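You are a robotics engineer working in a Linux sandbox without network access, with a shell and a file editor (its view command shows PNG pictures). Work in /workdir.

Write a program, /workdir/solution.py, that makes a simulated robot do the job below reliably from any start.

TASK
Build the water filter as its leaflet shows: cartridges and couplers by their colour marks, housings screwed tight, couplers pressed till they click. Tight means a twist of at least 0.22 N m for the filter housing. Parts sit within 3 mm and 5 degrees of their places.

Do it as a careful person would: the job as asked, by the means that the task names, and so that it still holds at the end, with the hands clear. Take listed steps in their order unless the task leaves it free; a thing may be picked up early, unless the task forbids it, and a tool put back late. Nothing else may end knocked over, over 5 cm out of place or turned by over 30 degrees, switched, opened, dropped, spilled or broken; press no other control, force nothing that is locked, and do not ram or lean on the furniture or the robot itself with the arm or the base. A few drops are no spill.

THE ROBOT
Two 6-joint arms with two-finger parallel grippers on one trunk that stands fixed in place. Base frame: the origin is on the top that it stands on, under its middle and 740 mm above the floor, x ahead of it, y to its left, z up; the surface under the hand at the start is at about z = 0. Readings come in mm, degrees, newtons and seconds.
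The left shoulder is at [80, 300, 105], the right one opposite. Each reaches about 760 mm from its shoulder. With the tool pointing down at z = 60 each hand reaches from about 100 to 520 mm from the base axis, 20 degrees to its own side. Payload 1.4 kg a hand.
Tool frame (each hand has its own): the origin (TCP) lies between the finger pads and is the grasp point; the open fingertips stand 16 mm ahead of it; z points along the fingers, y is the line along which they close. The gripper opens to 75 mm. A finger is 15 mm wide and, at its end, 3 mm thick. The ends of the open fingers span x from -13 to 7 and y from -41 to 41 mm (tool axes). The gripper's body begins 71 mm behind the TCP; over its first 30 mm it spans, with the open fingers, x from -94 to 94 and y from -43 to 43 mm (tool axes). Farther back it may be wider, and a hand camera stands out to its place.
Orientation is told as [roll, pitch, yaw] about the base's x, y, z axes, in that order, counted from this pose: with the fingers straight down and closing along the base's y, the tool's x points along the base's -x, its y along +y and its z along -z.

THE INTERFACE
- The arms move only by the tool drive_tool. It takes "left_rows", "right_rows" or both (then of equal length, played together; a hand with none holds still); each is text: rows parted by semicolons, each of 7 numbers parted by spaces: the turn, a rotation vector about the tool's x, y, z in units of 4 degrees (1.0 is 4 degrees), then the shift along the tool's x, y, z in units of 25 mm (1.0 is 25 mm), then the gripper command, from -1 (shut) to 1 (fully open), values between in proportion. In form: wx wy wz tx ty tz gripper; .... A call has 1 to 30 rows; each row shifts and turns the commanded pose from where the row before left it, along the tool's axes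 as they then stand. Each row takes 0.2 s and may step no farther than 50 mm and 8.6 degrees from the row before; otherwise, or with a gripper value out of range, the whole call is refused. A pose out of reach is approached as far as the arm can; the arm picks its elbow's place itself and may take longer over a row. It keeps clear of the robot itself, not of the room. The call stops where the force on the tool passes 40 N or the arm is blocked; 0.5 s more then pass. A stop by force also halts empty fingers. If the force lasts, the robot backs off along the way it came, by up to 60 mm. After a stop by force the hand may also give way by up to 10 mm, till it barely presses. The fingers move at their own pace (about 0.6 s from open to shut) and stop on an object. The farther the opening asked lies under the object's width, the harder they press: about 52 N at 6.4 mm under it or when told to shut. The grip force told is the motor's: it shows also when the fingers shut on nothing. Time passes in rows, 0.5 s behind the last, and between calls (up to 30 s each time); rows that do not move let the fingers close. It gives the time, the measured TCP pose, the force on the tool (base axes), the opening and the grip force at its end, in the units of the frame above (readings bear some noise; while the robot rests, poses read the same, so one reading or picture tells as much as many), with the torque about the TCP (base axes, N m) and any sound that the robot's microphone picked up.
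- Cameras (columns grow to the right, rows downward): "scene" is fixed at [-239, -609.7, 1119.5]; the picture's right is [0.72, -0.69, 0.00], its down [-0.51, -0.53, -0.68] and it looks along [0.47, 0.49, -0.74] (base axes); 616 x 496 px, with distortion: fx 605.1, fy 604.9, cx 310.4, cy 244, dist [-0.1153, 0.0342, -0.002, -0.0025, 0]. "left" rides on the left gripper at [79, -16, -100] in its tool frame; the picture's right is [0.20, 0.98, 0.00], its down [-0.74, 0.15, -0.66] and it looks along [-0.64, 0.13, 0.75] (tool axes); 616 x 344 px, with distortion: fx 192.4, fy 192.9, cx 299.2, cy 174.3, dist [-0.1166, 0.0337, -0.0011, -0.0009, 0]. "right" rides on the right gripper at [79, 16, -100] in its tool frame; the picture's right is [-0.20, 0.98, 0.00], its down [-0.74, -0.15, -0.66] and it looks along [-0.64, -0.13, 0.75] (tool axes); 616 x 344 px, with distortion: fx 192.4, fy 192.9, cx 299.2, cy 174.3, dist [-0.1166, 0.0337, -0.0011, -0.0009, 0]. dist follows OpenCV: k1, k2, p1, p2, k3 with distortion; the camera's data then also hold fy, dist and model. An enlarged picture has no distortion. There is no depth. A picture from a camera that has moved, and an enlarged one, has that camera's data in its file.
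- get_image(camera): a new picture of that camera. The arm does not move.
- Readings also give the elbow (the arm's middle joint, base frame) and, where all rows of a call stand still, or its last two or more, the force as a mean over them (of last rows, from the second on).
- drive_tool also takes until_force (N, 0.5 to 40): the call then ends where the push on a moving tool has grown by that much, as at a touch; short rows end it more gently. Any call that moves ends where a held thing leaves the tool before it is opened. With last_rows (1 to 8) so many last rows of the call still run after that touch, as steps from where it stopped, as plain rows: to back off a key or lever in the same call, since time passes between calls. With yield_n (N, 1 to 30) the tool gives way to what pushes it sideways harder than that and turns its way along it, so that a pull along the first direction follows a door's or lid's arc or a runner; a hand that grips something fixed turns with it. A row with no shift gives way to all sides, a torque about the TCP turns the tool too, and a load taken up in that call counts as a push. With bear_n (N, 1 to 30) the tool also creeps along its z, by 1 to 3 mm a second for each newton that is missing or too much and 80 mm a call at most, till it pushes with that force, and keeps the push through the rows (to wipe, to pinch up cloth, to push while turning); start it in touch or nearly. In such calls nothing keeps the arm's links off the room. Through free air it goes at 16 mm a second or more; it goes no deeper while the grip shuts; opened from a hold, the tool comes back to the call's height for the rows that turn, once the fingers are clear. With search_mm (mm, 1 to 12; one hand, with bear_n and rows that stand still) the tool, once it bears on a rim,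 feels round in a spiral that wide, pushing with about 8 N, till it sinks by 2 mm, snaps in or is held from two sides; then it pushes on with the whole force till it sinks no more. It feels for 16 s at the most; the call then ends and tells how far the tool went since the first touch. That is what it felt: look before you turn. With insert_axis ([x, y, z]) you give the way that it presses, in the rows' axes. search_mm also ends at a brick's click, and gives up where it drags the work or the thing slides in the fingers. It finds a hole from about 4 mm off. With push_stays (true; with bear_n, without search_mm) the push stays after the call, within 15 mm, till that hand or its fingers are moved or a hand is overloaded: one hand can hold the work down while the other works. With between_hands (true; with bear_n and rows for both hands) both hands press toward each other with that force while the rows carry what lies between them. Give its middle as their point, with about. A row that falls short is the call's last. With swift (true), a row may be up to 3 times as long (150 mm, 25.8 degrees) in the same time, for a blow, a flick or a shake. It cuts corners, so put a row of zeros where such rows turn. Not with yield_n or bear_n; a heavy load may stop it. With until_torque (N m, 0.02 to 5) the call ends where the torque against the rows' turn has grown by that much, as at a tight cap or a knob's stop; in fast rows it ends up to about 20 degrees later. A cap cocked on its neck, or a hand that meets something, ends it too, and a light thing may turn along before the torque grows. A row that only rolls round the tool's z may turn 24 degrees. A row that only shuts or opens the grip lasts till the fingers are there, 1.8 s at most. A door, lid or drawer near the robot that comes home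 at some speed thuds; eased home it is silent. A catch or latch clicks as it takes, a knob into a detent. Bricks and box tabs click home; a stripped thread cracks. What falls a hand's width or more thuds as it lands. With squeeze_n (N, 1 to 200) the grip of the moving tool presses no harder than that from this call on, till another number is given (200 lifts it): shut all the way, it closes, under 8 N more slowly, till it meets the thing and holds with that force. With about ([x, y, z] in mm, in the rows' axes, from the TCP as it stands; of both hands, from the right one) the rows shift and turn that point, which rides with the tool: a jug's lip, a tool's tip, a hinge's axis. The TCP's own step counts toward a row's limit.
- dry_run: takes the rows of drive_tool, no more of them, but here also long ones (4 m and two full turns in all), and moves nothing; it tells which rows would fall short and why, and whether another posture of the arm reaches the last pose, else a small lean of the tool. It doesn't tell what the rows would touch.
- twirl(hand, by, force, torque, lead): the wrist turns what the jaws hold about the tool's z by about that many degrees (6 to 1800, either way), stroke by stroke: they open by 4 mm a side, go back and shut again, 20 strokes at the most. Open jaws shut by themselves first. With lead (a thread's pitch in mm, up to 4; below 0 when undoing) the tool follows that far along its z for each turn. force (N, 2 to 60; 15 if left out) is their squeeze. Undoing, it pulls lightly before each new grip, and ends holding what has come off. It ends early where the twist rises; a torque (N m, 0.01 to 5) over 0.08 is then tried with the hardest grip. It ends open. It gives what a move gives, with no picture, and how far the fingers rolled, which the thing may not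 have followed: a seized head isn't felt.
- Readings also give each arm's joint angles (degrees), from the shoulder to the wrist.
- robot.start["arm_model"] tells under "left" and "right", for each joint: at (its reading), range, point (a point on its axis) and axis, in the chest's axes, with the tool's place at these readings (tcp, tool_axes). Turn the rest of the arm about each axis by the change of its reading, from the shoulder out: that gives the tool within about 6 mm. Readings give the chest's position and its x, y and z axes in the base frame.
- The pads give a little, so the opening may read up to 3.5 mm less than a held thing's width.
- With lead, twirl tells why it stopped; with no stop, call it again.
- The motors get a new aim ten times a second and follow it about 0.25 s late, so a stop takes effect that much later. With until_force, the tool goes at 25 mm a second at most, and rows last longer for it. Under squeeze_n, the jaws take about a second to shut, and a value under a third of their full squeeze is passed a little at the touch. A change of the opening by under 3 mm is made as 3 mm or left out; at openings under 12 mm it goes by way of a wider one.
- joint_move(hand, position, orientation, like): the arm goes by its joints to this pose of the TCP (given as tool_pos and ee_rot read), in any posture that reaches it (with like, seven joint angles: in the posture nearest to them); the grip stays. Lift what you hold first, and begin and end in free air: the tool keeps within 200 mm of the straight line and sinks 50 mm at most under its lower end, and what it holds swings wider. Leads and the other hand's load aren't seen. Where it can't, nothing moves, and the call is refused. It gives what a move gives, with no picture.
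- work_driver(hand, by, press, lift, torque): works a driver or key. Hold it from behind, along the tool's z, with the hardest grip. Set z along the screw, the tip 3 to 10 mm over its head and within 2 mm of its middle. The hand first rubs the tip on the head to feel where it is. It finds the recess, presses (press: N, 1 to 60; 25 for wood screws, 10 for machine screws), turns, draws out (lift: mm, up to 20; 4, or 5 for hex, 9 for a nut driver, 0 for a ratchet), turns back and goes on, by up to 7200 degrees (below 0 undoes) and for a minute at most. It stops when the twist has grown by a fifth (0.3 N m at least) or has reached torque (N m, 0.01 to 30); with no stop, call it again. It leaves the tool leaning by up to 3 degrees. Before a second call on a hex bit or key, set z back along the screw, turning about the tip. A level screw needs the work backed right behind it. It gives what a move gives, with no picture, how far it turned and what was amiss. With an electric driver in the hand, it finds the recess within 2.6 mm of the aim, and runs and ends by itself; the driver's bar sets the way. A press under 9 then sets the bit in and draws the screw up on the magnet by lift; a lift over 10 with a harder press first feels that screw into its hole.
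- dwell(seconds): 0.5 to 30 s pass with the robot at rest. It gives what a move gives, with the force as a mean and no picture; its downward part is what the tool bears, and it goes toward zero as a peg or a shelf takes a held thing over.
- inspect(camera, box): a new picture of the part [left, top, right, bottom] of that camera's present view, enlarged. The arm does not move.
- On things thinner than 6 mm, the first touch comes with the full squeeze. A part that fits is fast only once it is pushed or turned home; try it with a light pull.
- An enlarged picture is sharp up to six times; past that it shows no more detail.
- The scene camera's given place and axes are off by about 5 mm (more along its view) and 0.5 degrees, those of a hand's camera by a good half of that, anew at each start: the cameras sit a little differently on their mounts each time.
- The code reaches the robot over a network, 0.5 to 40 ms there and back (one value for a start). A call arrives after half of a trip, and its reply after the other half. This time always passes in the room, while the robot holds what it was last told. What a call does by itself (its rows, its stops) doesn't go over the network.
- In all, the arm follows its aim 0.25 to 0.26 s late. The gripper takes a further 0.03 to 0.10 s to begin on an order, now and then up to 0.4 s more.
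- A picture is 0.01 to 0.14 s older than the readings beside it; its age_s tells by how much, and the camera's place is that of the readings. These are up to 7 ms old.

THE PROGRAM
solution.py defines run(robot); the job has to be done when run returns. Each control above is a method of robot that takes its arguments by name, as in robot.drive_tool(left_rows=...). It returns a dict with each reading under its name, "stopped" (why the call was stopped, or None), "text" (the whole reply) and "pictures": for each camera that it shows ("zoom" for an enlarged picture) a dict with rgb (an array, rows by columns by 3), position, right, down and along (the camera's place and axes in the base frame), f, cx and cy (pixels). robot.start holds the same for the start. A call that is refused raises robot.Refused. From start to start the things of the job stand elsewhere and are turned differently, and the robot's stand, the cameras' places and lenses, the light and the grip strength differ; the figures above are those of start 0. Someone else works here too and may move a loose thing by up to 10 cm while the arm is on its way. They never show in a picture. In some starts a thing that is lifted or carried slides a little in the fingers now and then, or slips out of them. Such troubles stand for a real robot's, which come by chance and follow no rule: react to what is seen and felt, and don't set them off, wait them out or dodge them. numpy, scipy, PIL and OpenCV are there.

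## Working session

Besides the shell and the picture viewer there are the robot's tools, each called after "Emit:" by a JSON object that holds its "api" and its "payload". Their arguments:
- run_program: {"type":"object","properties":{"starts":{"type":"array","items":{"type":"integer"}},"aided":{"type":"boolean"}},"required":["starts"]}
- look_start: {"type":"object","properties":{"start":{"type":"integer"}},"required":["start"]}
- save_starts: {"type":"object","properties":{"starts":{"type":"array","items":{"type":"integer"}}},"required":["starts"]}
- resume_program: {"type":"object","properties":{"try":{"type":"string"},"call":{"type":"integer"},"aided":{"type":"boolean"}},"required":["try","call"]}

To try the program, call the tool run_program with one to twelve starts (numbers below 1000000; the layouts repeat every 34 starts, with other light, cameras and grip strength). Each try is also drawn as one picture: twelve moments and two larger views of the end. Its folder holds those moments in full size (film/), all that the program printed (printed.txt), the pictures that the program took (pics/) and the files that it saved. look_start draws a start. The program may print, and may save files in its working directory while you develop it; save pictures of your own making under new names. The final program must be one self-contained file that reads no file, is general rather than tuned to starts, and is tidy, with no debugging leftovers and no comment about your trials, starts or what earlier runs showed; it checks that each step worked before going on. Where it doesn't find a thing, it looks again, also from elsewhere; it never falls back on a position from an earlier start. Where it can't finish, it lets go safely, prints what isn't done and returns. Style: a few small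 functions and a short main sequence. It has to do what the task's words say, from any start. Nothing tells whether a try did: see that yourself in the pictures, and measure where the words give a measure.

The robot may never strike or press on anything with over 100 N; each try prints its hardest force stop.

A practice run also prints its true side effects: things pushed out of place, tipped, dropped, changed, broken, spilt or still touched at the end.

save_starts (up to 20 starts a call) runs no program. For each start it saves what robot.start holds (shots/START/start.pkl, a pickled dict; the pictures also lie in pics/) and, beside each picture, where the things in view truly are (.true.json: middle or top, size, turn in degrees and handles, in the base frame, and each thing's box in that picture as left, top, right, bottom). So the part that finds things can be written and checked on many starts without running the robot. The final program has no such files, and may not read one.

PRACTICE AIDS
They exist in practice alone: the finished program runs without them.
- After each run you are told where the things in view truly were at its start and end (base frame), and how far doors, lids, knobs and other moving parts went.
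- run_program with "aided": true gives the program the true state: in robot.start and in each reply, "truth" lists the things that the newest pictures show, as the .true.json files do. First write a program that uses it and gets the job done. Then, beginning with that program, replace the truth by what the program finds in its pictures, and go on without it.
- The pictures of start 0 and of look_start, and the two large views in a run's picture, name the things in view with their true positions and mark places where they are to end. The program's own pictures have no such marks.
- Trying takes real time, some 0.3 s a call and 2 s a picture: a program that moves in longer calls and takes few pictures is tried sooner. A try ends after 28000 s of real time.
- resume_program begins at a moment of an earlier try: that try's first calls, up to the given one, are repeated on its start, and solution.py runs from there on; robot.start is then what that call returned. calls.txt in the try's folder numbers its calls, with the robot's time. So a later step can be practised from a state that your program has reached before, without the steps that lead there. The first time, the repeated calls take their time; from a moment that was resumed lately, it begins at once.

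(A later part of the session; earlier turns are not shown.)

```bash
cd /workdir && cat src/4_arm.py
```

```text
# ---------------------------------------------------------- arms and cameras

LOW = np.array([-148, -88, 2, -88, 2, -118])
HIGH = np.array([173, 118, 175, 88, 178, 118])
FRICTION = np.array([0.45, 1.25, 1.1, 1.1, 1.0, 0.9])     # how far a moving joint trails its aim
SCATTER = np.array([0.12, 0.2, 0.2, 0.17, 0.13, 0.15])    # and how unsure that is
STIFFNESS = np.radians([80, 80, 80, 10, 10, 10])          # N m per degree
SUBSETS = np.array(list(itertools.product((0, 1), repeat=6))[1:])
ALOFT = np.array([-10, -5, 40, 30, 90, 0.0])              # in these an arm swings clear of everything
DOWN = np.diag([-1.0, 1, -1, 1])
OPEN = 75
UPPER_ARM, WHOLE_ARM = 5, 16                              # how many balls fill them
FINGER = np.array([(4, 1, 14, 2), (-3, 1, 14, 2), (4, 2, 6, 3), (-10, 2, 6, 3), (3, 3, -4, 4), (-8, 3, -4, 4),
                   (-19, 2, -5, 4), (1, 4, -16, 7), (-12, 4, -16, 7), (-26, 3, -16, 6), (-2, 7, -32, 10),
                   (-20, 6, -32, 9), (-37, 4, -32, 7), (-5, 12, -52, 15), (-30, 10, -52, 14), (-55, 7, -52, 12),
                   (-80, 6, -62, 12)], float)                # balls: x, y, z, radius


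def hinge(axis, angle):
    """Poses turned about a coordinate axis."""
    T, i, j = np.tile(np.eye(4), np.shape(angle) + (1, 1)), (axis + 1) % 3, (axis + 2) % 3
    T[..., i, i] = T[..., j, j] = np.cos(np.radians(angle))
    T[..., j, i] = np.sin(np.radians(angle))
    T[..., i, j] = -T[..., j, i]
    return T


def links(side, q):
    """Poses of the six links and the tool."""
    q = np.moveaxis(q, -1, 0)
    return list(itertools.accumulate([
        shift(60, 300 * side, 105) @ hinge(2, -side * q[0]), shift(20) @ hinge(1, q[1]), shift(z=264) @ hinge(1, q[2]),
        shift(-60, 0, 245) @ hinge(1, q[3]), shift(z=74) @ hinge(0, side * (90 - q[4])), hinge(2, -side * q[5]),
        shift(44, 0, 166)], np.matmul))


def joints(side, T):
    """Joint angles for tool poses; NaN where there are none."""
    x, y, z, _ = np.moveaxis(T @ (-44, 0, -166, 1) - (60, 300 * side, 105, 0), -1, 0)
    swing = np.arctan2(y, x)
    R = hinge(2, -np.degrees(swing)) @ T
    pitch = np.arctan2(R[..., 0, 2], R[..., 2, 2])
    out, up, forearm = np.hypot(x, y) - 20 - 74 * np.sin(pitch), z - 74 * np.cos(pitch), np.hypot(60, 245)
    cosine = (out ** 2 + up ** 2 - 264 ** 2 - forearm ** 2) / (2 * 264 * forearm)
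    bend = np.arccos(np.where(abs(cosine) < 1, cosine, np.nan))
    shoulder = np.arctan2(out, up) - np.arctan2(forearm * np.sin(bend), 264 + forearm * np.cos(bend))
    elbow = bend + np.arctan2(60, 245)
    return np.degrees(np.stack([-side * swing, shoulder, elbow, (pitch - shoulder - elbow + np.pi) % (2 * np.pi) - np.pi,
                                np.pi / 2 + side * np.arcsin(R[..., 1, 2].clip(-1, 1)),
                                -side * np.arctan2(R[..., 1, 0], R[..., 1, 1])], -1))


def leeway(q):
    """Degrees left to the nearest joint limit or a stretched elbow; negative out of reach."""
    return np.nan_to_num(np.minimum(np.minimum(q - LOW, HIGH - q).min(-1), (q[..., 2] - 24) / 2), nan=-1)


def moved(T, balls):
    """Balls (x, y, z, radius) carried by one pose or by many."""
    centres = balls[:, :3] @ np.swapaxes(T[..., :3, :3], -1, -2) + T[..., None, :3, 3]
    return np.concatenate([centres, np.broadcast_to(balls[:, 3:], centres[..., :1].shape)], -1)


def finger_balls(opening):
    return np.vstack([(FINGER + (0, opening / 2, 0, 0)) * (1, side, 1, 1) for side in (-1, 1)])


def make_fingers(opening):
    sections = ((16, -5.7, 2.3), (-10, -25.5, 6.4), (-45, -49, 20.6), (-58, -94, 27))       # z, x, thickness
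    return Thing('fingers', [
        Hull([(x, side * (opening / 2 + y), z) for z, back, thick in sections[i:i + 2]
              for x, y in ((7, 0.2), (back, 0.2), (7, thick), (-5.7, thick))], 'dark' if i < 2 else None)
        for side in (-1, 1) for i in range(3)] + [box((-94, 7), (-45, 45), (-90, -62))], np.eye(4))


class Camera:
    """Takes enlarged pictures; fix turns the camera's reported place into its true one."""

    def __init__(self, robot, name):
        self.robot, self.name, self.lens = robot, name, robot.start['pictures'][name]
        self.size = np.array(self.lens['rgb'].shape[1::-1])
        self.T, self.fix, self.gain = camera_pose(self.lens), np.eye(4), colour_gain(self.lens['rgb'])

    def pixels(self, points, T=None):
        local = moved(inv(self.fix @ self.T if T is None else T), np.c_[points, np.zeros(len(points))])
        flat = local[..., :2] / np.maximum(local[..., 2:3], 1)
        square = np.minimum((flat ** 2).sum(-1, keepdims=True), 4)
        k1, k2 = self.lens['dist'][:2]
        return flat * (1 + k1 * square + k2 * square ** 2) * self.lens['f'] + (self.lens['cx'], self.lens['cy'])

    def covers(self, points, T=None):
        pixels = self.pixels(points, T)
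        return ((pixels > 4) & (pixels < self.size - 4)).all(-1)

    def look(self, points, margin, screens=()):
        """A view of the points and of a margin around them."""
        pixels = self.pixels((points[:, None] + margin * np.vstack([np.eye(3), -np.eye(3)])).reshape(-1, 3))
        low, high = np.clip([pixels.min(0), pixels.max(0)], 0, self.size)
        half = np.maximum(high - low, self.size / 6) / 2
        middle = np.clip((low + high) / 2, half, self.size - half)
        box = np.rint([*middle - half, *middle + half]).astype(int).tolist()
        picture = self.robot.inspect(camera=self.name, box=box)['pictures']['zoom']
        return View(np.float32(picture['rgb'] * self.gain), picture['f'], (picture['cx'], picture['cy']),
                    self.fix @ camera_pose(picture), screens)


class Arm:
    """One arm. Joint angles are as read; poses are true ones, as far as it is calibrated."""

    def __init__(self, robot, name, side):
        self.robot, self.name, self.side, self.camera = robot, name, side, Camera(robot, name)
        self.errors = np.zeros((4, 6))              # of the mount, the joints, their backlash, the flange
        self.lens = np.eye(4)                       # error of the camera's place on the hand
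        self.lag = np.array([-FRICTION, FRICTION])  # when moving down, and up
        self.clicks = 0                             # how many it has heard
        self.aim, self.width = joints(side, self.read(robot.start)), OPEN
        self.q, self.play = self.aim, np.zeros(6)
        self.held, self.hold = None, None           # a part, and its pose in the tool's axes
        self.grasp, self.source = None, None        # how it was meant to be held, and the pose it was taken from
        self.parked = False
        self.mount = inv(self.read(robot.start)) @ self.camera.T
        self.palm = np.array([(x, y, -84, 17) for x in (-80, -55, -30, -5) for y in (-30, 0, 30)]
                             + [(-44, 0, z, 36) for z in (-112, -138)] + [(-44, 0, -166, 44)]
                             + [(x, -side * x / 5.3, -122, 15) for x in (5, 30, 55)] + [(85, -16 * side, -112, 23)], float)
        self.note(robot.start)

    def read(self, reply):
        axes = Rotation.from_euler('xyz', reply[f'{self.name}_ee_rot'], degrees=True).as_matrix()
        return pose(axes, reply[f'{self.name}_tool_pos']) @ DOWN

    def note(self, reply):
        reading = self.read(reply)
        rounded, exact = np.delete(reply[f'{self.name}_joint angles'], 2), joints(self.side, reading)
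        before, self.q = self.q, exact if norm(exact - rounded) < 1 else rounded
        self.reply, self.opening = reply, reply[f'{self.name}_opening']
        for sign in ((self.q - before) / 0.2, 2 * (self.aim - self.q) / FRICTION):
            self.play = np.where(abs(sign) > 1, np.sign(sign), self.play)       # the side that the backlash is on
        self.T = self.pose(self.q, self.play)
        self.camera.T, self.camera.fix = reading @ self.mount, self.T @ self.lens @ inv(reading)

    def pose(self, q, play=0, errors=None):
        mount, offsets, backlash, flange = self.errors if errors is None else errors
        foot = around((60, 300 * self.side, 105), twist(mount))
        return foot @ links(self.side, q + offsets + backlash * play)[-1] @ twist(flange)

    def solve(self, T, play=0):
        mount, offsets, backlash, flange = self.errors
        foot = around((60, 300 * self.side, 105), twist(mount))
        return joints(self.side, inv(foot) @ T @ inv(twist(flange))) - offsets - backlash * play

    def adjust(self, samples, seen):
        """Fits the errors to views (joints, play, pose from the hand) of a known pose; gives the misfit."""
        usual = np.array([(12, 12, 6, 1.5, 1.5, 2), [3] * 6, [0.3] * 6, (5, 5, 5, 2, 2, 2)])

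        def misfit(x):
            gaps = [gap(self.pose(q, play, x.reshape(4, 6) * usual) @ self.lens @ T, seen) for q, play, T in samples]
            return np.r_[np.ravel(gaps * np.array([1, 1, 1, 4, 4, 4])), x]

        result = least_squares(misfit, (self.errors / usual).ravel(), loss='soft_l1', f_scale=2)
        self.errors = result.x.reshape(4, 6) * usual
        self.note(self.reply)
        return np.median(norm(result.fun[:-24].reshape(-1, 6)[:, :3], axis=1))

    def finger_offset(self):
        """Where the hand's camera sees the fingers, from where they should be."""
        fingers = make_fingers(self.opening)
        view = self.camera.look(apply(self.T, fingers.points[fingers.points[:, 2] > -20]), 14).within(self.T)
        view.screens = []
        return fit(view, fingers, (3, 3, 3, 0.1, 0.1, 0.1), (), (28, 20, 14, 10, 7, 5, 3, 3), 0.1)[0].T[:3, 3]

    def balls(self, q, opening, loaded=False):
        """Balls that fill the arm and its hand, and with loaded what that holds."""
        _, upper, fore, wrist, *_ = links(self.side, q + self.errors[1])
        load = [moved(self.hold, self.held.balls)] if loaded and self.held else []
        return np.concatenate([
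            moved(self.pose(q), np.vstack([finger_balls(opening), self.palm, *load])),
            moved(wrist, np.array([(0, 0, 0, 46), (0, 0, 37, 42), (-35, 0, 74, 35), (-67, 0, 74, 35)])),
            moved(fore, np.array([(-15, 0, 0, 55)] + [(-60, 0, z, 40) for z in range(20, 221, 40)])),
            moved(upper, np.array([(0, 0, z, 48) for z in range(48, 241, 48)]))], -2)

    @property
    def body(self):
        return Thing(f'{self.name} arm', [Balls(self.balls(self.q, self.opening))], np.eye(4))

    def look(self, points, margin):
        self.note(self.robot.dwell(seconds=0.5))
        return self.camera.look(points, margin, [make_fingers(self.opening).at(self.T)])

    def rows(self, aims):
        """The rows that lead through these joint aims, and the aim after each."""
        path = [self.aim]
        for aim in aims:
            step = gap(*links(self.side, np.array([path[-1], aim]))[-1])
            path += list(np.linspace(path[-1], aim, int(max(norm(step[:3]) / 44, norm(step[3:]) / 7.6)) + 2)[1:])
        poses = links(self.side, np.array(path))[-1]
        steps = [gap(np.eye(4), step) for step in inv(poses[:-1]) @ poses[1:]]
        grip = 2 * self.width / OPEN - 1
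        return [' '.join(f'{v:.4f}' for v in (*s[3:] / 4, *s[:3] / 25, grip)) for s in steps], path[1:]

    def send(self, aims, give=5, **options):
        """Plays the aims; gives why it was stopped, if it was. A joint may give way by so many degrees."""
        rows, path = self.rows(aims)
        for i in range(0, len(rows), 30):
            reply = self.robot.drive_tool(**{f'{self.name}_rows': ';'.join(rows[i:i + 30])}, **options)
            self.aim = path[i:i + 30][-1]
            self.note(reply)
            self.clicks += bool(re.search('heard:.*(snap|click)', reply['text']))
            if stopped := reply['stopped']:
                self.aim = self.q
                if 'left the tool' in stopped and not self.held:        # it was only brushed, or is fixed
                    rest = path[i + int(re.search(r'\d+|$', stopped)[0] or 1):]
                    return self.send(rest, give, **options) if rest else None
                return stopped
            if abs(self.aim - self.q).max() > give:
                self.jump(self.q)
                return 'it fell short'

    def jump(self, q):
        """Goes by the joints; this also makes the robot's aim known again."""
        T = links(self.side, q)[-1] @ DOWN
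        angles = Rotation.from_matrix(T[:3, :3]).as_euler('xyz', degrees=True)
        self.aim = q
        self.note(self.robot.joint_move(hand=self.name, position=T[:3, 3].tolist(), orientation=angles.tolist(),
                                        like=np.insert(q, 2, 0).tolist()))

    def resync(self):
        """The robot's aim drifts a little over many rows; this sets it anew."""
        with contextlib.suppress(self.robot.Refused):
            self.jump(self.aim)

    def rise(self):
        """Lifts the hand from where it starts to above the things."""
        goal = around(self.T[:3, 3], turn(y=-22)) @ self.T
        self.send(self.solve(np.array(line(self.T, shift(z=120) @ goal, 8))))
        self.resync()

    def follow(self, path, **options):
        """Runs along joint angles, each joint led by as much as friction holds it back."""
        reached, lead, aims = self.q, self.aim - self.q, []
        for q in path:
            moving = abs(q - reached) > 0.05
            lead = np.where(moving, np.where(q > reached, self.lag[1], self.lag[0]), lead)
            reached = np.where(moving, q, reached)
            aims.append(reached + lead)
        return self.send(aims, **options)

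    def sweep(self, path):
        """A quick move through free air."""
        poses = self.pose(path)
        steps = np.array([gap(a, b) for a, b in zip(poses, poses[1:])])
        clock = np.r_[0, np.cumsum(np.maximum(norm(steps[:, :3], axis=1) / 32, norm(steps[:, 3:], axis=1) / 6))]
        times = clock[-1] * np.sin(np.linspace(0, np.pi / 2, int(clock[-1] * 1.3) + 4)[1:]) ** 1.5
        self.check(self.follow(np.array([np.interp(times, clock, angles) for angles in path.T]).T, give=10))
        self.resync()

    def swing(self, q):
        """Turns about the shoulder with the arm drawn in."""
        corners = np.array([self.q, (self.q[0], *ALOFT[1:]), (q[0], *ALOFT[1:]), q])
        self.sweep(np.linspace(corners[:-1], corners[1:], 10, axis=1).reshape(-1, 6))

    def glide(self, T, step=12, **options):
        """A straight move that slows down at its end; gives why it was stopped."""
        way = gap(self.T, T)
        count = int(max(norm(way[:3]), 4 * norm(way[3:])) / step * 1.4) + 3
        poses = [around(self.T[:3, 3], twist(way * t)) @ self.T for t in np.sin(np.linspace(0, np.pi / 2, count + 1)[1:])]
        path = self.solve(np.array(poses), np.sign(self.solve(T) - self.q))
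        if leeway(path).min() < 0:
            raise Trouble(f'out of reach of the {self.name} arm')
        return self.follow(path, **options)

    def settle(self, T, within=0.8, point=(0, 0, 0), tries=8, height=0.35):
        """Brings the tool to a pose, and above all a point that rides with it; gives how far off it was.

        An error in height counts with that weight. Joints stick and slip, so each try
        moves only those that do more good than harm."""
        def miss(A):
            return gap(A @ shift(*point), T @ shift(*point)) * (1, 1, height, 0.45, 0.45, 0.3)

        if (before := norm(miss(self.T))) > 6:
            self.check(self.glide(T))
            self.relax()
        for _ in range(tries):
            if norm(error := miss(self.T)) < within:
                break
            J = np.array([error - miss(A) for A in self.pose(self.q + np.eye(6), self.play)]).T
            steps = np.linalg.pinv(J * SUBSETS[:, None]) @ error
            costs = ((steps @ J.T - error) ** 2).sum(1) + SUBSETS @ ((J * SCATTER) ** 2).sum(0)
            self.nudge(steps[costs.argmin()] * SUBSETS[costs.argmin()])
        return before

    def nudge(self, step):
        """Turns joints by a little, with a run-up, and learns how far they trail their aims."""
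        moving, up, joint, goal = step != 0, (step > 0).astype(int), np.arange(6), self.q + step
        rest = goal + self.lag.mean(0)
        run_up = np.where(moving & (abs(step) < 0.5), goal - 0.5 * np.sign(step) + self.lag[1 - up, joint], rest - step)
        aim = np.where(moving, goal + self.lag[up, joint], rest)
        self.check(self.send([run_up, *np.linspace(run_up, aim, 4), aim, rest]))
        self.lag[up, joint] += moving * (goal - self.q - 0.5 * np.clip(goal - self.q, -0.6, 0.6))
        self.lag = np.clip(self.lag, np.outer((-3, -0.3), FRICTION), np.outer((0.3, 3), FRICTION))

    def relax(self):
        """Stays where it is, without pushing."""
        self.send(np.linspace(self.aim, self.q + self.lag.mean(0), 3)[1:], give=20)

    def yielding(self, q):
        """How far each joint gives way to an upward push of 1 N on the tool."""
        return np.degrees((self.pose(q + 0.01 * np.eye(6)) - self.pose(q))[:, 2, 3] / 10) / STIFFNESS

    def felt(self, reading):
        return np.array(self.reply[f'{self.name}_{reading}'])

    def tipped(self, q, height):
        """Joint angles that raise the tool by the shoulder alone, which keeps it from wandering aside."""
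        step = np.eye(6)[1]
        return q + step * height / (self.pose(q + step) - self.pose(q))[2, 3]

    def above(self, T, height):
        return self.pose(self.tipped(self.solve(T), height))

    def dip(self, depth, **options):
        return self.follow(np.linspace(self.q, self.tipped(self.q, -depth), int(abs(depth) / 2) + 3)[1:], **options)

    def withdraw(self, T):
        """Goes straight toward a pose, as well as the joints allow."""
        path = np.clip(self.solve(np.array(line(self.T, T, 8))), LOW + 1, HIGH - 1)
        self.check(self.follow(path[leeway(path) > 0]))

    def check(self, stopped):
        if stopped:
            raise Trouble(f'the {self.name} arm was stopped: {stopped}')

    def grip(self, width, squeeze=200):
        self.width = width
        self.send([self.aim] * 3, squeeze_n=squeeze)
```

```bash
cd /workdir && cat src/5_bench.py
```

```text
# --------------------------------------------------------------- the bench

LIKELY, FAINT = 0.27, 0.19                      # scores of a fit: for what is expected, and the least
SURE = {'ring': 0.4, 'cartridge': 0.53, 'housing': 0.4, 'coupler': 0.39}        # and for a new find
PARKS = np.array([(swing, tip, 40, 25 - tip, 90, 0) for swing, tip in
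                  ((-45, -5), (-45, 15), (-90, -5), (-140, -5), (-140, 15), (-140, 30))], float)
GROUND = np.mgrid[30:700:10, -640:760:10, 20:21].reshape(3, -1).T.astype(float)


class Bench:
    """What is known of the things on the table, and how the arms get about among them."""

    def __init__(self, robot):
        self.robot, self.scene, self.random = robot, Camera(robot, 'scene'), np.random.default_rng(0)
        self.arms = [Arm(robot, 'left', 1), Arm(robot, 'right', -1)]
        self.base, self.board, self.fittings = make_base(), make_board(), make_fittings()
        self.leaflet, self.stand, self.parts = make_leaflet(), make_stand(), make_parts()
        self.marks = np.zeros((3, 3))           # how much the mark at each neck looks like each cartridge

    def things(self, *but):
        """All that is on the table, where it was last seen."""
        held = [arm.held for arm in self.arms]
        return [t for t in (self.base, self.board, self.fittings, self.leaflet, self.stand, *self.parts)
                if t.T is not None and t not in but and t not in held]

    def seated(self):
        return [part for part in self.parts if part.seat is not None]

    def loose(self):
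        return [part for part in self.parts if part.seat is None]

    def missing(self):
        return [part for part in self.parts if part.lost]

    def assembly(self):
        """The base with what sits on it, as one thing."""
        tubes = [type(s)(s.z0 + z, s.z1 + z, s.outer, None if part.kind == 'ring' else s.colour, s.inner, x, y)
                 for part in self.seated() for x, y, z in [part.seat[:3, 3]] for s in part.solids]
        return Thing('base', self.base.solids + tubes, self.base.T)

    def move_base(self, T):
        self.base.T = T
        for part in self.seated():
            part.T = T @ part.seat

    def floor(self, point):
        """The height of what a part would lie on."""
        for thing, top in ((self.base, BASE_TOP), (self.fittings, REST_TOP), (self.board, BOARD_TOP)):
            if thing.distance(np.array([[*point[:2], top - 2]]))[0] < 0:
                return top
        return 0

    def grounded(self, part, eye):
        """A part moved along the line of sight till it rests on what is under it."""
        sunk = self.floor(part.centre) - part.T[2, 3] if part.upright else max(
            self.floor(point) + s.outer - point[2] for s in part.solids for point in [apply(part.T, s.points.mean(0))])
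        return part.at(along_sight(part.T, eye, sunk if abs(sunk) < 11 else 0))

    def clearance(self, arm, balls, *but, limit=40):
        """The least gap, up to a limit, between each set of balls and its surroundings."""
        centres, radii = balls[..., :3].reshape(-1, 3), balls[..., 3].ravel()
        gaps = np.minimum(centres[:, 2] - radii, limit)
        near = np.tile(np.arange(balls.shape[-2]) < balls.shape[-2] - UPPER_ARM, len(radii) // balls.shape[-2])
        for thing in [*self.things(*but), *(other.body for other in self.arms if arm not in (other, None))]:
            low, high = thing.bounds
            outside = np.maximum(low - centres, centres - high).max(1)
            close = np.flatnonzero((outside - radii < gaps) & (near | (thing is not self.stand)))
            gaps[close] = np.minimum(gaps[close], thing.distance(centres[close]) - radii[close])
        hand, shoulder = balls[..., :-WHOLE_ARM, None, :], balls[..., None, -UPPER_ARM:-2, :]
        own = norm(hand[..., :3] - shoulder[..., :3], axis=-1) - hand[..., 3] - shoulder[..., 3]
        return np.minimum(gaps.reshape(balls.shape[:-1]).min(-1), own.min((-1, -2)))

    def travel(self, arm, goal):
        """Takes an arm to joint angles on a way that keeps clear of everything."""
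        if leeway(goal) < 0:
            raise Trouble(f'out of reach of the {arm.name} arm')
        if arm.parked:
            arm.swing(ALOFT)
            arm.parked = False
        ends = self.clearance(arm, arm.balls(np.array([arm.q, goal]), arm.width, True))
        t = np.linspace(0, 1, 28)
        wanted = np.minimum(28, np.minimum(ends[0] + 150 * t, ends[1] + 150 * (1 - t)))
        curve = np.array([(1 - t) ** 3, 3 * t * (1 - t) ** 2, 3 * t * t * (1 - t), t ** 3]).T
        knots, best = np.linspace(arm.q, goal, 4)[None], (np.inf, None)
        for scatter in (0, 12, 20, 20, 10, 30, 10, 5):
            if scatter:
                knots = np.repeat(best[1][None], 40, 0)
                knots[:, 1:3] += scatter * (self.random.normal(size=(40, 2, 6)) - (0, 0.3, 0.2, 0, 0, 0))
            paths = curve @ knots
            lack = np.maximum(wanted - self.clearance(arm, arm.balls(paths, arm.width, True)), 0).max(1)
            lack += 1000 * (leeway(paths).min(1) < min(3, leeway(arm.q), leeway(goal)) - 0.01)
            costs = lack + 0.02 * norm(np.diff(paths, axis=1), axis=2).sum(1)
            if costs.min() < best[0]:
                best = costs.min(), knots[costs.argmin()], lack[costs.argmin()]
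            if best[2] < 3:
                break
        if best[2] > 16:
            raise Trouble(f'no free way for the {arm.name} arm')
        arm.lag = (arm.lag + (-FRICTION, FRICTION)) / 2
        arm.sweep(curve @ best[1])

    def park(self, arm, elsewhere=False):
        """Swings an arm aside, to where it hides the least from the scene camera."""
        watch = np.mgrid[150:600:30, -450:560:30, 30:31].reshape(3, -1).T
        if elsewhere or not arm.parked:
            goal = min((q for q in PARKS if abs(q[0] - arm.q[0]) > 20 or not arm.parked),
                       key=lambda q: Balls(arm.balls(q, OPEN)).hides(watch, self.scene.T[:3, 3]).sum())
            if not arm.parked:
                self.travel(arm, ALOFT)
            arm.swing(goal)
            arm.parked = True

    def make_way(self, arm):
        self.park(self.arms[arm is self.arms[0]])

    def vantages(self, arm, points):
        """Joint angles with the hand high up and its camera on the points."""
        q = self.random.uniform((-50, -25, 45, -20, 45, -100), (100, 45, 140, 84, 140, 100), (20000, 6))
        eyes = arm.pose(q) @ arm.mount
        good = arm.camera.covers(points, eyes).all(-1) & (leeway(q) > 8)
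        good &= norm(eyes[:, :3, 3] - points.mean(0), axis=1) < 430
        good &= moved(inv(eyes), np.r_[points.mean(0), 0][None])[:, 0, 1] < -40       # clear of the fingers
        q = q[good][:1500]
        q = q[(arm.balls(q, OPEN)[:, :-UPPER_ARM] @ (0, 0, 1, -1)).min(1, initial=999) > 175]
        return q[self.clearance(arm, arm.balls(q, OPEN), limit=45) >= 45] if len(q) else q

    def look(self, points, margin, arm=None):
        """A view from a hand's camera, or from the scene camera."""
        if arm:
            return arm.look(points, margin)
        return self.scene.look(points, margin, [other.body for other in self.arms])

    def outlooks(self, patches, margin=110):
        """Looks at patches of the table from one place after another; yields views and whose they are."""
        for elsewhere in (False, True):
            for arm in self.arms:
                self.park(arm, elsewhere)
            yield [self.look(patch, margin) for patch in patches], None
        for arm in self.arms:
            for patch in patches:
                if patch[:, 1].mean() * arm.side > -120 and len(q := self.vantages(arm, patch)):
                    arm.width = OPEN
                    self.travel(arm, q[norm(q - arm.q, axis=1).argmin()])
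                    yield [self.look(patch, margin, arm)], arm
            self.park(arm)

    def find_board(self):
        """Finds the board, and levels the scene camera by it."""
        guess = self.board.at(shift(355, 40) @ turn(z=-90))
        for (view,), arm in self.outlooks([guess.cloud]):
            board, score = search(view, [guess.at(guess.T @ turn(z=a)) for a in (-3, 0, 3)], 170,
                                  spread=(30, 30, 8, 0.005, 0.005, 3))
            if score > FAINT and not arm:
                break
        else:
            raise Trouble('the board is not in sight')
        self.scene.gain = self.scene.gain * colour_gain(view.rgb)
        self.board.T = self.fittings.T = shift(*board.T[:2, 3]) @ turn(z=heading(board.T))
        self.scene.fix = self.board.T @ inv(board.T) @ self.scene.fix
        guess = self.leaflet.at(self.board.T @ shift(0, 176))
        self.leaflet.T = search(self.look(guess.cloud, 50), [guess], 60, spread=(30, 30, 0.5, 0.1, 0.1, 2))[0].T

    def find_base(self):
        middle, whole, others = self.board.T @ shift(0, 35, BASE_TOP), self.assembly(), self.things(self.base, *self.seated())
        guesses = [whole.at(middle @ turn(z=a + end)) for a in range(-32, 33, 4) for end in (0, 180)]
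        for (view,), arm in self.outlooks([guesses[16].cloud]):
            base, _ = search(view, guesses, 150, others)
            base, score = search(self.look(base.cloud, 15, arm), [base], 15, others)
            if score > 1.5 * LIKELY:
                T = along_sight(base.T, view.eye, BASE_TOP - base.T[2, 3])
                return self.move_base(shift(*T[:3, 3]) @ turn(z=heading(T)))
        raise Trouble('the filter base is not in sight')

    def read_marks(self, view, T):
        """Adds what a view shows of the colour marks on the base."""
        points = apply(T, [(x, -39, 0.2) for x in NECKS])
        pixels = view.project(points)
        rgb = cv2.remap(cv2.blur(view.rgb, (3, 3)), np.float32(pixels)[None], None, cv2.INTER_LINEAR)[0]
        seen = view.shows(pixels) & ~np.any([t.hides(points, view.eye) for t in (self.base.at(T), *view.screens)], axis=0)
        self.marks += seen[:, None] * np.array([likeness(colour, rgb) for colour in CARTRIDGES]).T

    def guesses(self, part, point):
        """The ways in which a part can rest around a point."""
        x, y, floor = point[0], point[1], self.floor(point)
        if part.kind == 'ring':
            return [standing(part, x, y, floor)]
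        turns = range(0, 180 if part.kind == 'cartridge' else 360, 15)
        return [standing(part, x, y, floor)] + [lying(part, x, y, floor, angle) for angle in turns]

    def hints(self, view, part):
        """Places where a view has the part's colour without a known reason; for a thin ring, places all over."""
        if part.kind == 'ring':
            points = np.vstack([apply(self.board.T, [(x, -105, REST_TOP) for x in RESTS]), GROUND[(GROUND % 60 == 0)[:, :2].all(1)]])
            yield from points[view.shows(view.project(points))]
            return
        blur = 6 * view.f * max(-view.T[2, 2], 0.3) / view.eye[2]
        like, pixels = cv2.GaussianBlur(likeness(part.colour, view.rgb), (0, 0), blur), view.project(GROUND)
        values = cv2.remap(like, np.float32(pixels)[None], None, cv2.INTER_LINEAR)[0] * view.shows(pixels)
        for thing in [*self.things(part, self.board, self.base), *view.screens]:
            some = np.flatnonzero(values > 0.08)
            values[some] *= ~thing.hides(GROUND[some] + (GROUND[some] - view.eye) / 50, view.eye)
        for _ in range(7):
            if values.max() > 0.08:
                yield (point := GROUND[values.argmax()])
                values[norm(GROUND - point, axis=1) < 55] = 0

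    def overlaps(self, thing, part):
        """Would a part there be inside the leaflet, or be another one that is known already?"""
        twins = [other for other in self.parts if other is not part and other.kind == part.kind and not other.lost]
        return self.leaflet.distance(thing.centre[None])[0] < 0 or any(
            other.distance(thing.centre[None])[0] < 0.5 * part.radius for other in twins)

    def close_look(self, part, guess, arm=None, reach=15):
        """The best fit of a part near a guess, and its score."""
        view, others = self.look(guess.cloud, reach + 5, arm), self.things(part)
        found, score = search(view, [guess], reach, others)
        if score < SURE[part.kind] + 0.1 and part.seat is None:
            other, better = search(view, self.guesses(part, guess.centre), reach + 25, others)
            if better > max(score + 0.05, SURE[part.kind]):
                found, score = other, better
        found = found.at(aligned(found.T, guess.T))
        return found if arm else self.grounded(found, view.eye), 0 if self.overlaps(found, part) else score

    def confirm(self, part, arm=None, least=LIKELY):
        """Looks closely at where a part should be; notes its pose, or that it is gone."""
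        found, score = self.close_look(part, part, arm, 10 if arm else 15)
        part.lost = score < least
        part.T = part.T if part.lost else found.T
        return not part.lost

    def seek(self, views, parts, arm):
        """Looks for parts of one kind and colour all over some views."""
        part, sure = parts[0], SURE[parts[0].kind]
        fits = [search(view, self.guesses(part, point), part.length / 2 + 35, self.things(), 3)
                for view in views for point in self.hints(view, part)]
        close = []
        for found, score in sorted(fits, key=lambda fitted: -fitted[1]):
            fresh = all(norm(found.centre - other.centre) > 15 for other, _ in close) and not self.overlaps(found, part)
            if fresh and score > sure / 2 and len(close) < len(parts) + 2:
                close.append(self.close_look(part, found, arm))
        for found, score in sorted(close, key=lambda fitted: -fitted[1]):
            if parts and score > sure and not self.overlaps(found, parts[0]):
                part = parts.pop(0)
                part.T, part.lost = found.T, False

    def survey(self, wanted):
        """Looks for the parts whose places are not known, till the wanted ones are found."""
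        y = self.board.centre[1]
        patches = [box((x - 50, x + 50), (y + side - 50, y + side + 50), (0, 40)).points
                   for x, side in ((450, -330), (450, 330), (220, -330), (220, 330), (250, 0))]
        for views, arm in self.outlooks(patches, 180):
            for part in self.missing():
                part.T = None
            for name in sorted({part.name for part in self.missing()}):
                self.seek(views, [part for part in self.missing() if part.name == name], arm)
            if not any(part.lost for part in wanted):
                break

    def refresh(self):
        """Checks by the scene camera that the loose parts have stayed in their places."""
        bodies = [arm.body for arm in self.arms]
        for part in self.loose():
            if not part.lost and self.scene.covers(part.cloud).all():
                hidden = np.any([thing.hides(part.cloud, self.scene.T[:3, 3]) for thing in (*bodies, *self.things(part))], axis=0)
                if hidden.mean() < 0.2:
                    self.confirm(part)

    def calibrate(self, arm):
        """Learns an arm's errors from its views of the base, and where its fingers are."""
        self.make_way(arm)
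        arm.errors, arm.lens = np.zeros((4, 6)), np.eye(4)
        q = self.vantages(arm, self.base.cloud[::9])
        chosen, samples, fingers = [q[norm(q[:, 4:] - (90, 0), axis=1).argmin()]], [], []
        for _ in range(13):
            self.travel(arm, chosen[-1])
            view = arm.look(self.base.cloud, 15 if len(samples) > 2 else 50)
            guesses = [self.base.at(self.base.T @ turn(z=a)) for a in ((0,) if len(samples) > 2 else (-5, 0, 5))]
            base, score = search(view, guesses, 25 if len(samples) > 2 else 80,
                                 self.things(self.base, self.board, self.fittings), spread=(30, 30, 20, 4, 4, 6))
            if score > LIKELY:
                samples.append((arm.q, arm.play, inv(arm.T @ arm.lens) @ base.T))
                arm.adjust(samples, self.base.T)
                self.read_marks(view, base.T)
            if len(fingers) < 3:
                fingers.append(arm.finger_offset())
            if len(samples) == 9:
                break
            chosen.append(q[cdist(q, chosen).min(1).argmax()])
        arm.lens = shift(*-np.median(fingers, axis=0))
        if len(samples) < 6 or arm.adjust(samples, self.base.T) > 3:
            raise Trouble(f'the {arm.name} arm could not be calibrated')
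```

```bash
cd /workdir && cat src/6_plan.py
```

```text
# ---------------------------------------------------------------- planning

# Where a part is gripped: how high on its axis, how far aside, its width there, how far ahead of the TCP; a cost.
GRIPS = {'ring': [(1.5, aside, 4, pad, cost) for aside in (26.75, -26.75) for pad, cost in ((12, 0), (14.5, 1.5))],
         'cartridge': [(82, 0, 37, 3, 0), (58, 0, 37, 3, 0.3)],
         'housing': [(119, 0, 37, 8, 0.6), (93, 0, 57, 3, 0), (66, 0, 57, 3, 0.2), (30, 0, 57, 3, 3)],
         'coupler': [(45, 0, 11, 10, 0), (14, 0, 25, 8, 5)]}
RISE = {'ring': 25, 'cartridge': 40, 'housing': 115, 'coupler': 40}       # clears what it is put over
SPINS = hinge(2, np.arange(0, 360, 15))
RIM = np.array([(x, y, 0, 0) for x in range(-168, 169, 24) for y in range(-48, 49, 24) if abs(x) == 168 or abs(y) == 48])
Move = collections.namedtuple('Move', 'cost part arm grasp start ends seating')


class Grasp:
    """A way of holding a part: the tool's pose in the part's axes, up to a spin about its axis."""

    def __init__(self, height, aside, width, pad, cost, tilt, opening=None):
        self.T = shift(0, aside, height) @ turn(y=-tilt) @ DOWN @ shift(1, 0, -pad)
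        self.aside, self.width, self.cost, self.tilt = aside, width, cost, tilt
        self.dip = around((0, aside, 0), turn(x=8 * np.sign(aside)))        # a ring goes on with its far side first
        self.opening = opening or (14 if aside else min(width + 18, OPEN))


def grasps_of(part, arm, bias=0):
    """The grasps in which only the pads touch the part; bias is added to their tilts."""
    tilts = np.arange(-20, 41, 10) if part.kind == 'ring' else np.arange(-140, 141, 10)
    model, found = part.at(np.eye(4)), []
    for grasp in (Grasp(*grip, tilt) for grip in GRIPS[part.kind] for tilt in tilts + bias):
        balls = moved(grasp.T, np.vstack([finger_balls(grasp.width + 7), arm.palm]))
        if grasp.aside or (model.distance(balls[:, :3]) > balls[:, 3]).all():
            found.append(grasp)
    return found


def blindness(arm, part, grasp):
    """A cost for how badly the hand's camera sees the lower end of a part that is held so."""
    eye = grasp.T @ arm.mount
    _, down, along = apply(inv(eye), (0, 0, -10))
    steep = np.clip((np.degrees(np.arctan2(-down, along)) - 25) / 4, 0, 6)
    flat = np.clip((35 - eye[2, 3]) / 20, 0, 4)
    end_on = np.clip((part.radius + 45 - abs(eye[0, 3])) / 10, 0, 5) * (part.kind != 'ring')
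    covered = make_fingers(grasp.width).hides(apply(inv(grasp.T), part.points), arm.mount[:3, 3]).mean()
    return steep + flat + end_on + np.clip(30 * (covered - 0.27), 0, 5) + abs(grasp.tilt) / 100


def screening(bench, arm, part, tools, targets):
    """A cost for other things that stand between the hand's camera and what it has to see."""
    eyes = (backed(tools, 25) @ arm.mount)[:, :3, 3]
    points = (targets + np.linspace(0.25, 0.85, 5)[:, None, None] * (eyes - targets)).reshape(-1, 3)
    gaps = [np.where(thing.distance(targets) > 0, thing.distance(points).reshape(5, -1).min(0), np.inf)
            for thing in bench.things(part) if thing.cloud[:, 2].max() > 80]
    return np.clip((8 - np.min(gaps, axis=0)) / 3, 0, 5)


def base_blindness(bench, arm, part, grasp, tools):
    """A cost for how little of the base's rim the hand's camera sees past the fingers and the held part."""
    heights = np.array([shift(z=25), shift(z=RISE[part.kind] - 15)])
    points = moved(inv(heights[:, None] @ tools) @ bench.base.T, RIM)[..., :3].reshape(-1, 3)
    seen = arm.camera.covers(points, arm.mount)
    for screen in (make_fingers(grasp.width), part.at(inv(grasp.T))):
        seen[seen] = ~screen.hides(points[seen], arm.mount[:3, 3])
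    return np.clip(25 * (0.4 - seen.reshape(2, len(tools), -1).mean(2).min(0)), 0, 8)


def backed(T, distance):
    """Tool poses drawn back and up, the way in which open fingers leave a part."""
    way = (0, 0, 1) - T[..., :3, 1] * T[..., 2:3, 1] - 0.7 * T[..., :3, 2]
    T = T.copy()
    T[..., :3, 3] += distance * unit(way)
    return T


def raised(T, height):
    return shift(z=height) @ T


def rate(bench, arm, part, grasps, poses, seating=False):
    """The cost of each grasp on the part in each pose; infinite where it cannot be done."""
    tools = poses[:, None] @ np.array([grasp.dip @ grasp.T if seating else grasp.T for grasp in grasps])
    q = arm.solve(np.array([tools, backed(tools, 25), backed(tools, 60), raised(tools, RISE[part.kind] if seating else 40)]))
    room, costs = leeway(q).min(0), np.full(tools.shape[:2], np.inf)
    possible = (room > 3) & (tools[..., 2, 2] < 0.1) & (abs(tools[..., 2, 1]) < 0.55)
    for opening in {grasp.opening for grasp in grasps}:
        chosen = possible & [grasp.opening == opening for grasp in grasps]
        if chosen.any():
            balls = arm.balls(q[:3, chosen], opening)
            balls[1:, ..., 3] += 2
            gaps = bench.clearance(None, balls, part, limit=25).min(0)
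            costs[chosen] = np.where(gaps > -2, 4 * np.exp(-gaps.clip(-2) / 4), np.inf)
    if (possible := np.isfinite(costs)).any():
        targets = np.broadcast_to(raised(poses, 12)[:, None], tools.shape) if seating else tools
        costs[possible] += screening(bench, arm, part, tools[possible], targets[possible][:, :3, 3])
    for g in np.flatnonzero(possible.any(0)) if seating else ():
        costs[:, g] += base_blindness(bench, arm, part, grasps[g], tools[:, g])
    return costs + 3 * np.exp(-room / 5) + 2 * abs(tools[..., 2, 1]) + [grasp.cost for grasp in grasps]


def free_spots(bench, part):
    """Level places with room around them, well apart, and out of the way of the parts that come first."""
    points = np.mgrid[200:520:15, -440:480:15, 0:1].reshape(3, -1).T.astype(float)
    on_board = np.array([bench.board.distance(points + (*way[:2], 8)) < 0 for way in (part.radius + 12) * circle(8)])
    points[:, 2] = BOARD_TOP * on_board[0]
    sooner = [other for other in bench.loose() if KINDS.index(other.kind) < KINDS.index(part.kind)]
    room = np.min([thing.distance(points + (0, 0, 3)) - 70 * (thing in sooner)
                   for thing in bench.things(part, bench.board)], axis=0)
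    room = np.where(on_board.all(0) == on_board.any(0), room.clip(None, 80), 0)
    room -= abs(points[:, 1] - bench.board.centre[1]) / 30
    spots = []
    while len(spots) < 12 and room.max() > part.radius + 8:
        spots.append(points[room.argmax()])
        room[norm(points - spots[-1], axis=1) < 75] = 0
    return spots


def rolling_room(bench, part):
    """How far a part can roll before it leaves the board; the edge toward the robot counts as farther off."""
    if part.upright or bench.floor(part.centre) != BOARD_TOP:
        return np.inf
    ways = np.r_[-150:150:3]
    points = (part.centre + np.outer(ways, unit(np.cross(part.T[:3, 2], (0, 0, 1))))) * (1, 1, 0) + (0, 0, BOARD_TOP - 1)
    return (abs(ways) + 30 * (points[:, 0] < bench.board.centre[0] - 150))[bench.board.distance(points) > 0].min(initial=150)


def resting_states(bench, part):
    """Ways to put a part down for a new grip, each as its possible poses."""
    states = []
    for x, y, floor in free_spots(bench, part):
        states.append(standing(part, x, y, floor).T @ SPINS[::2])
        for laid in (lying(part, x, y, floor, angle) for angle in range(0, 360, 45) if part.kind != 'ring'):
            axis = apply(laid.T, np.linspace((0, 0, 0), (0, 0, part.length), 6))
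            level = all(bench.floor(point) == floor for point in axis)
            room = min(thing.distance(axis).min() for thing in bench.things(part, bench.board))
            if level and room > part.radius + 10 and rolling_room(bench, laid) > 3 * part.radius:
                states.append(laid.T @ SPINS[::12])
    return states


def plan(bench, part, seat, chance, direct=True):
    """The next move of a part toward its seat; chance is how much the choice may stray from the best."""
    stray = (chance > 0) * bench.random.uniform(-5, 5, 2)
    grasps = grasps_of(part, bench.arms[0], stray[0])
    flips = [np.eye(4), shift(z=part.length) @ turn(y=180)][:1 + (part.kind == 'cartridge' and not part.upright)]
    starts, ends = np.vstack([part.T @ flip @ turn(z=stray[1]) @ SPINS for flip in flips]), seat @ SPINS

    def table(poses, seating=False):
        costs = np.stack([rate(bench, arm, part, grasps, poses, seating) for arm in bench.arms], 1)
        return costs + chance * bench.random.random(costs.shape[1:])

    picks = table(starts) + [[0.3 * arm.parked] for arm in bench.arms]
    puts = table(ends, True) + [blindness(bench.arms[0], part, grasp) for grasp in grasps]
    onward, targets = puts.min(0), [(ends, puts + (0 if direct else np.inf))]
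    if (picks.min(0) + targets[0][1].min(0)).min() > 6 and (states := resting_states(bench, part)):
        tables = np.split(table(np.vstack(states)), np.cumsum([len(state) for state in states])[:-1])
        best = np.array([t.min(0) for t in tables])
        for _ in range(2):
            values = (best + onward).min((1, 2)) + 3
            onward = np.minimum(onward, (best + values[:, None, None]).min(0))
        targets += [(state, t + value) for state, t, value in zip(states, tables, values)]
    totals = picks.min(0) + np.array([costs.min(0) for _, costs in targets])
    t, a, g = np.unravel_index(totals.argmin(), totals.shape)
    return Move(totals.min(), part, bench.arms[a], grasps[g], starts[picks[:, a, g].argmin()], targets[t][0], t == 0)


def best_pose(bench, arm, poses, seating=False):
    """The best of some poses for the held part; the arm must also reach it as the part really sits in the hand."""
    costs = rate(bench, arm, arm.held, [arm.grasp], poses, seating)[:, 0]
    tools = poses @ (arm.grasp.dip if seating else np.eye(4)) @ inv(arm.hold)
    room = leeway(arm.solve(np.array([tools, raised(tools, RISE[arm.held.kind] if seating else 40)]))).min(0)
    return cheapest(zip(np.where(room > 1, costs + 3 * np.exp(-room / 5), np.inf), poses),
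                    f'the {arm.held.name} cannot be put there as it is held')[1]



def plan_strokes(bench, housing, chance):
    """An arm and a grasp for a housing's knob, the housing's pose at a stroke's start, and the stroke's angle."""
    grasps, options = [Grasp(120, 0, 37, 6, tilt / 100, tilt, 56) for tilt in (30, 40, 50)], []
    for arm in bench.arms:
        costs = rate(bench, arm, housing, grasps, housing.T @ SPINS)
        for count in (4, 6, 7):
            worst = np.max([np.roll(costs, k, axis=0) for k in range(count + 1)], axis=0)
            worst += chance * bench.random.random(worst.shape)
            spin, g = np.unravel_index(worst.argmin(), worst.shape)
            options.append((worst.min() - 0.4 * count + 0.3 * arm.parked, arm, grasps[g], housing.T @ SPINS[spin], 15 * count))
    return cheapest(options, f'no way to turn the {housing.name}')[1:]


def plan_press(bench, coupler, chance):
    """An arm, a grasp and the coupler's pose for a push that runs nearly through the wrist."""
    grasps, poses, options = [Grasp(45, 0, 11, 9, 0, tilt) for tilt in range(0, 41, 5)], coupler.T @ SPINS, []
    for arm in bench.arms:
        costs = rate(bench, arm, coupler, grasps, poses) + 2 * chance * bench.random.random((len(poses), 1))
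        for i, g in np.argwhere(np.isfinite(costs)):
            strain = 5 * norm(arm.yielding(arm.solve(poses[i] @ grasps[g].T))[3:])
            options.append((costs[i, g] + strain + 0.3 * arm.parked, arm, grasps[g], poses[i]))
    return cheapest(options, f'no way to press the {coupler.name}')[1:]


def plan_pinch(bench, ring, seat):
    """An arm, a grasp and the seat's pose for one finger in the neck and one outside of a ring that hangs on it."""
    x, y, _ = apply(inv(seat) @ ring.T, (0, 0, 30))        # it leans toward its low side
    inner, outer, options = 13, ring.radius + norm((ring.T - seat)[:2, 3]) + 6, []
    for arm, side in itertools.product(bench.arms, (1, -1)):
        grasps = [Grasp(-0.5, side * (inner + outer) / 2, 8, 14.5, abs(tilt) / 20, tilt, outer - inner) for tilt in range(-20, 41, 10)]
        for askew in (-20, -10, 0, 10, 20):
            where = seat @ turn(z=np.degrees(np.arctan2(y, x)) - 90 * side + askew)
            costs = rate(bench, arm, ring, grasps, raised(where, 22)[None])[0] + abs(askew) / 10
            options += [(cost, arm, grasp, where) for cost, grasp in zip(costs, grasps)]
    return cheapest(options, 'no way to reach the ring')[1:]


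def cheapest(options, complaint):
    best = min(options, key=lambda option: option[0], default=[np.inf])
    if not np.isfinite(best[0]):
        raise Trouble(complaint)
    return best
```

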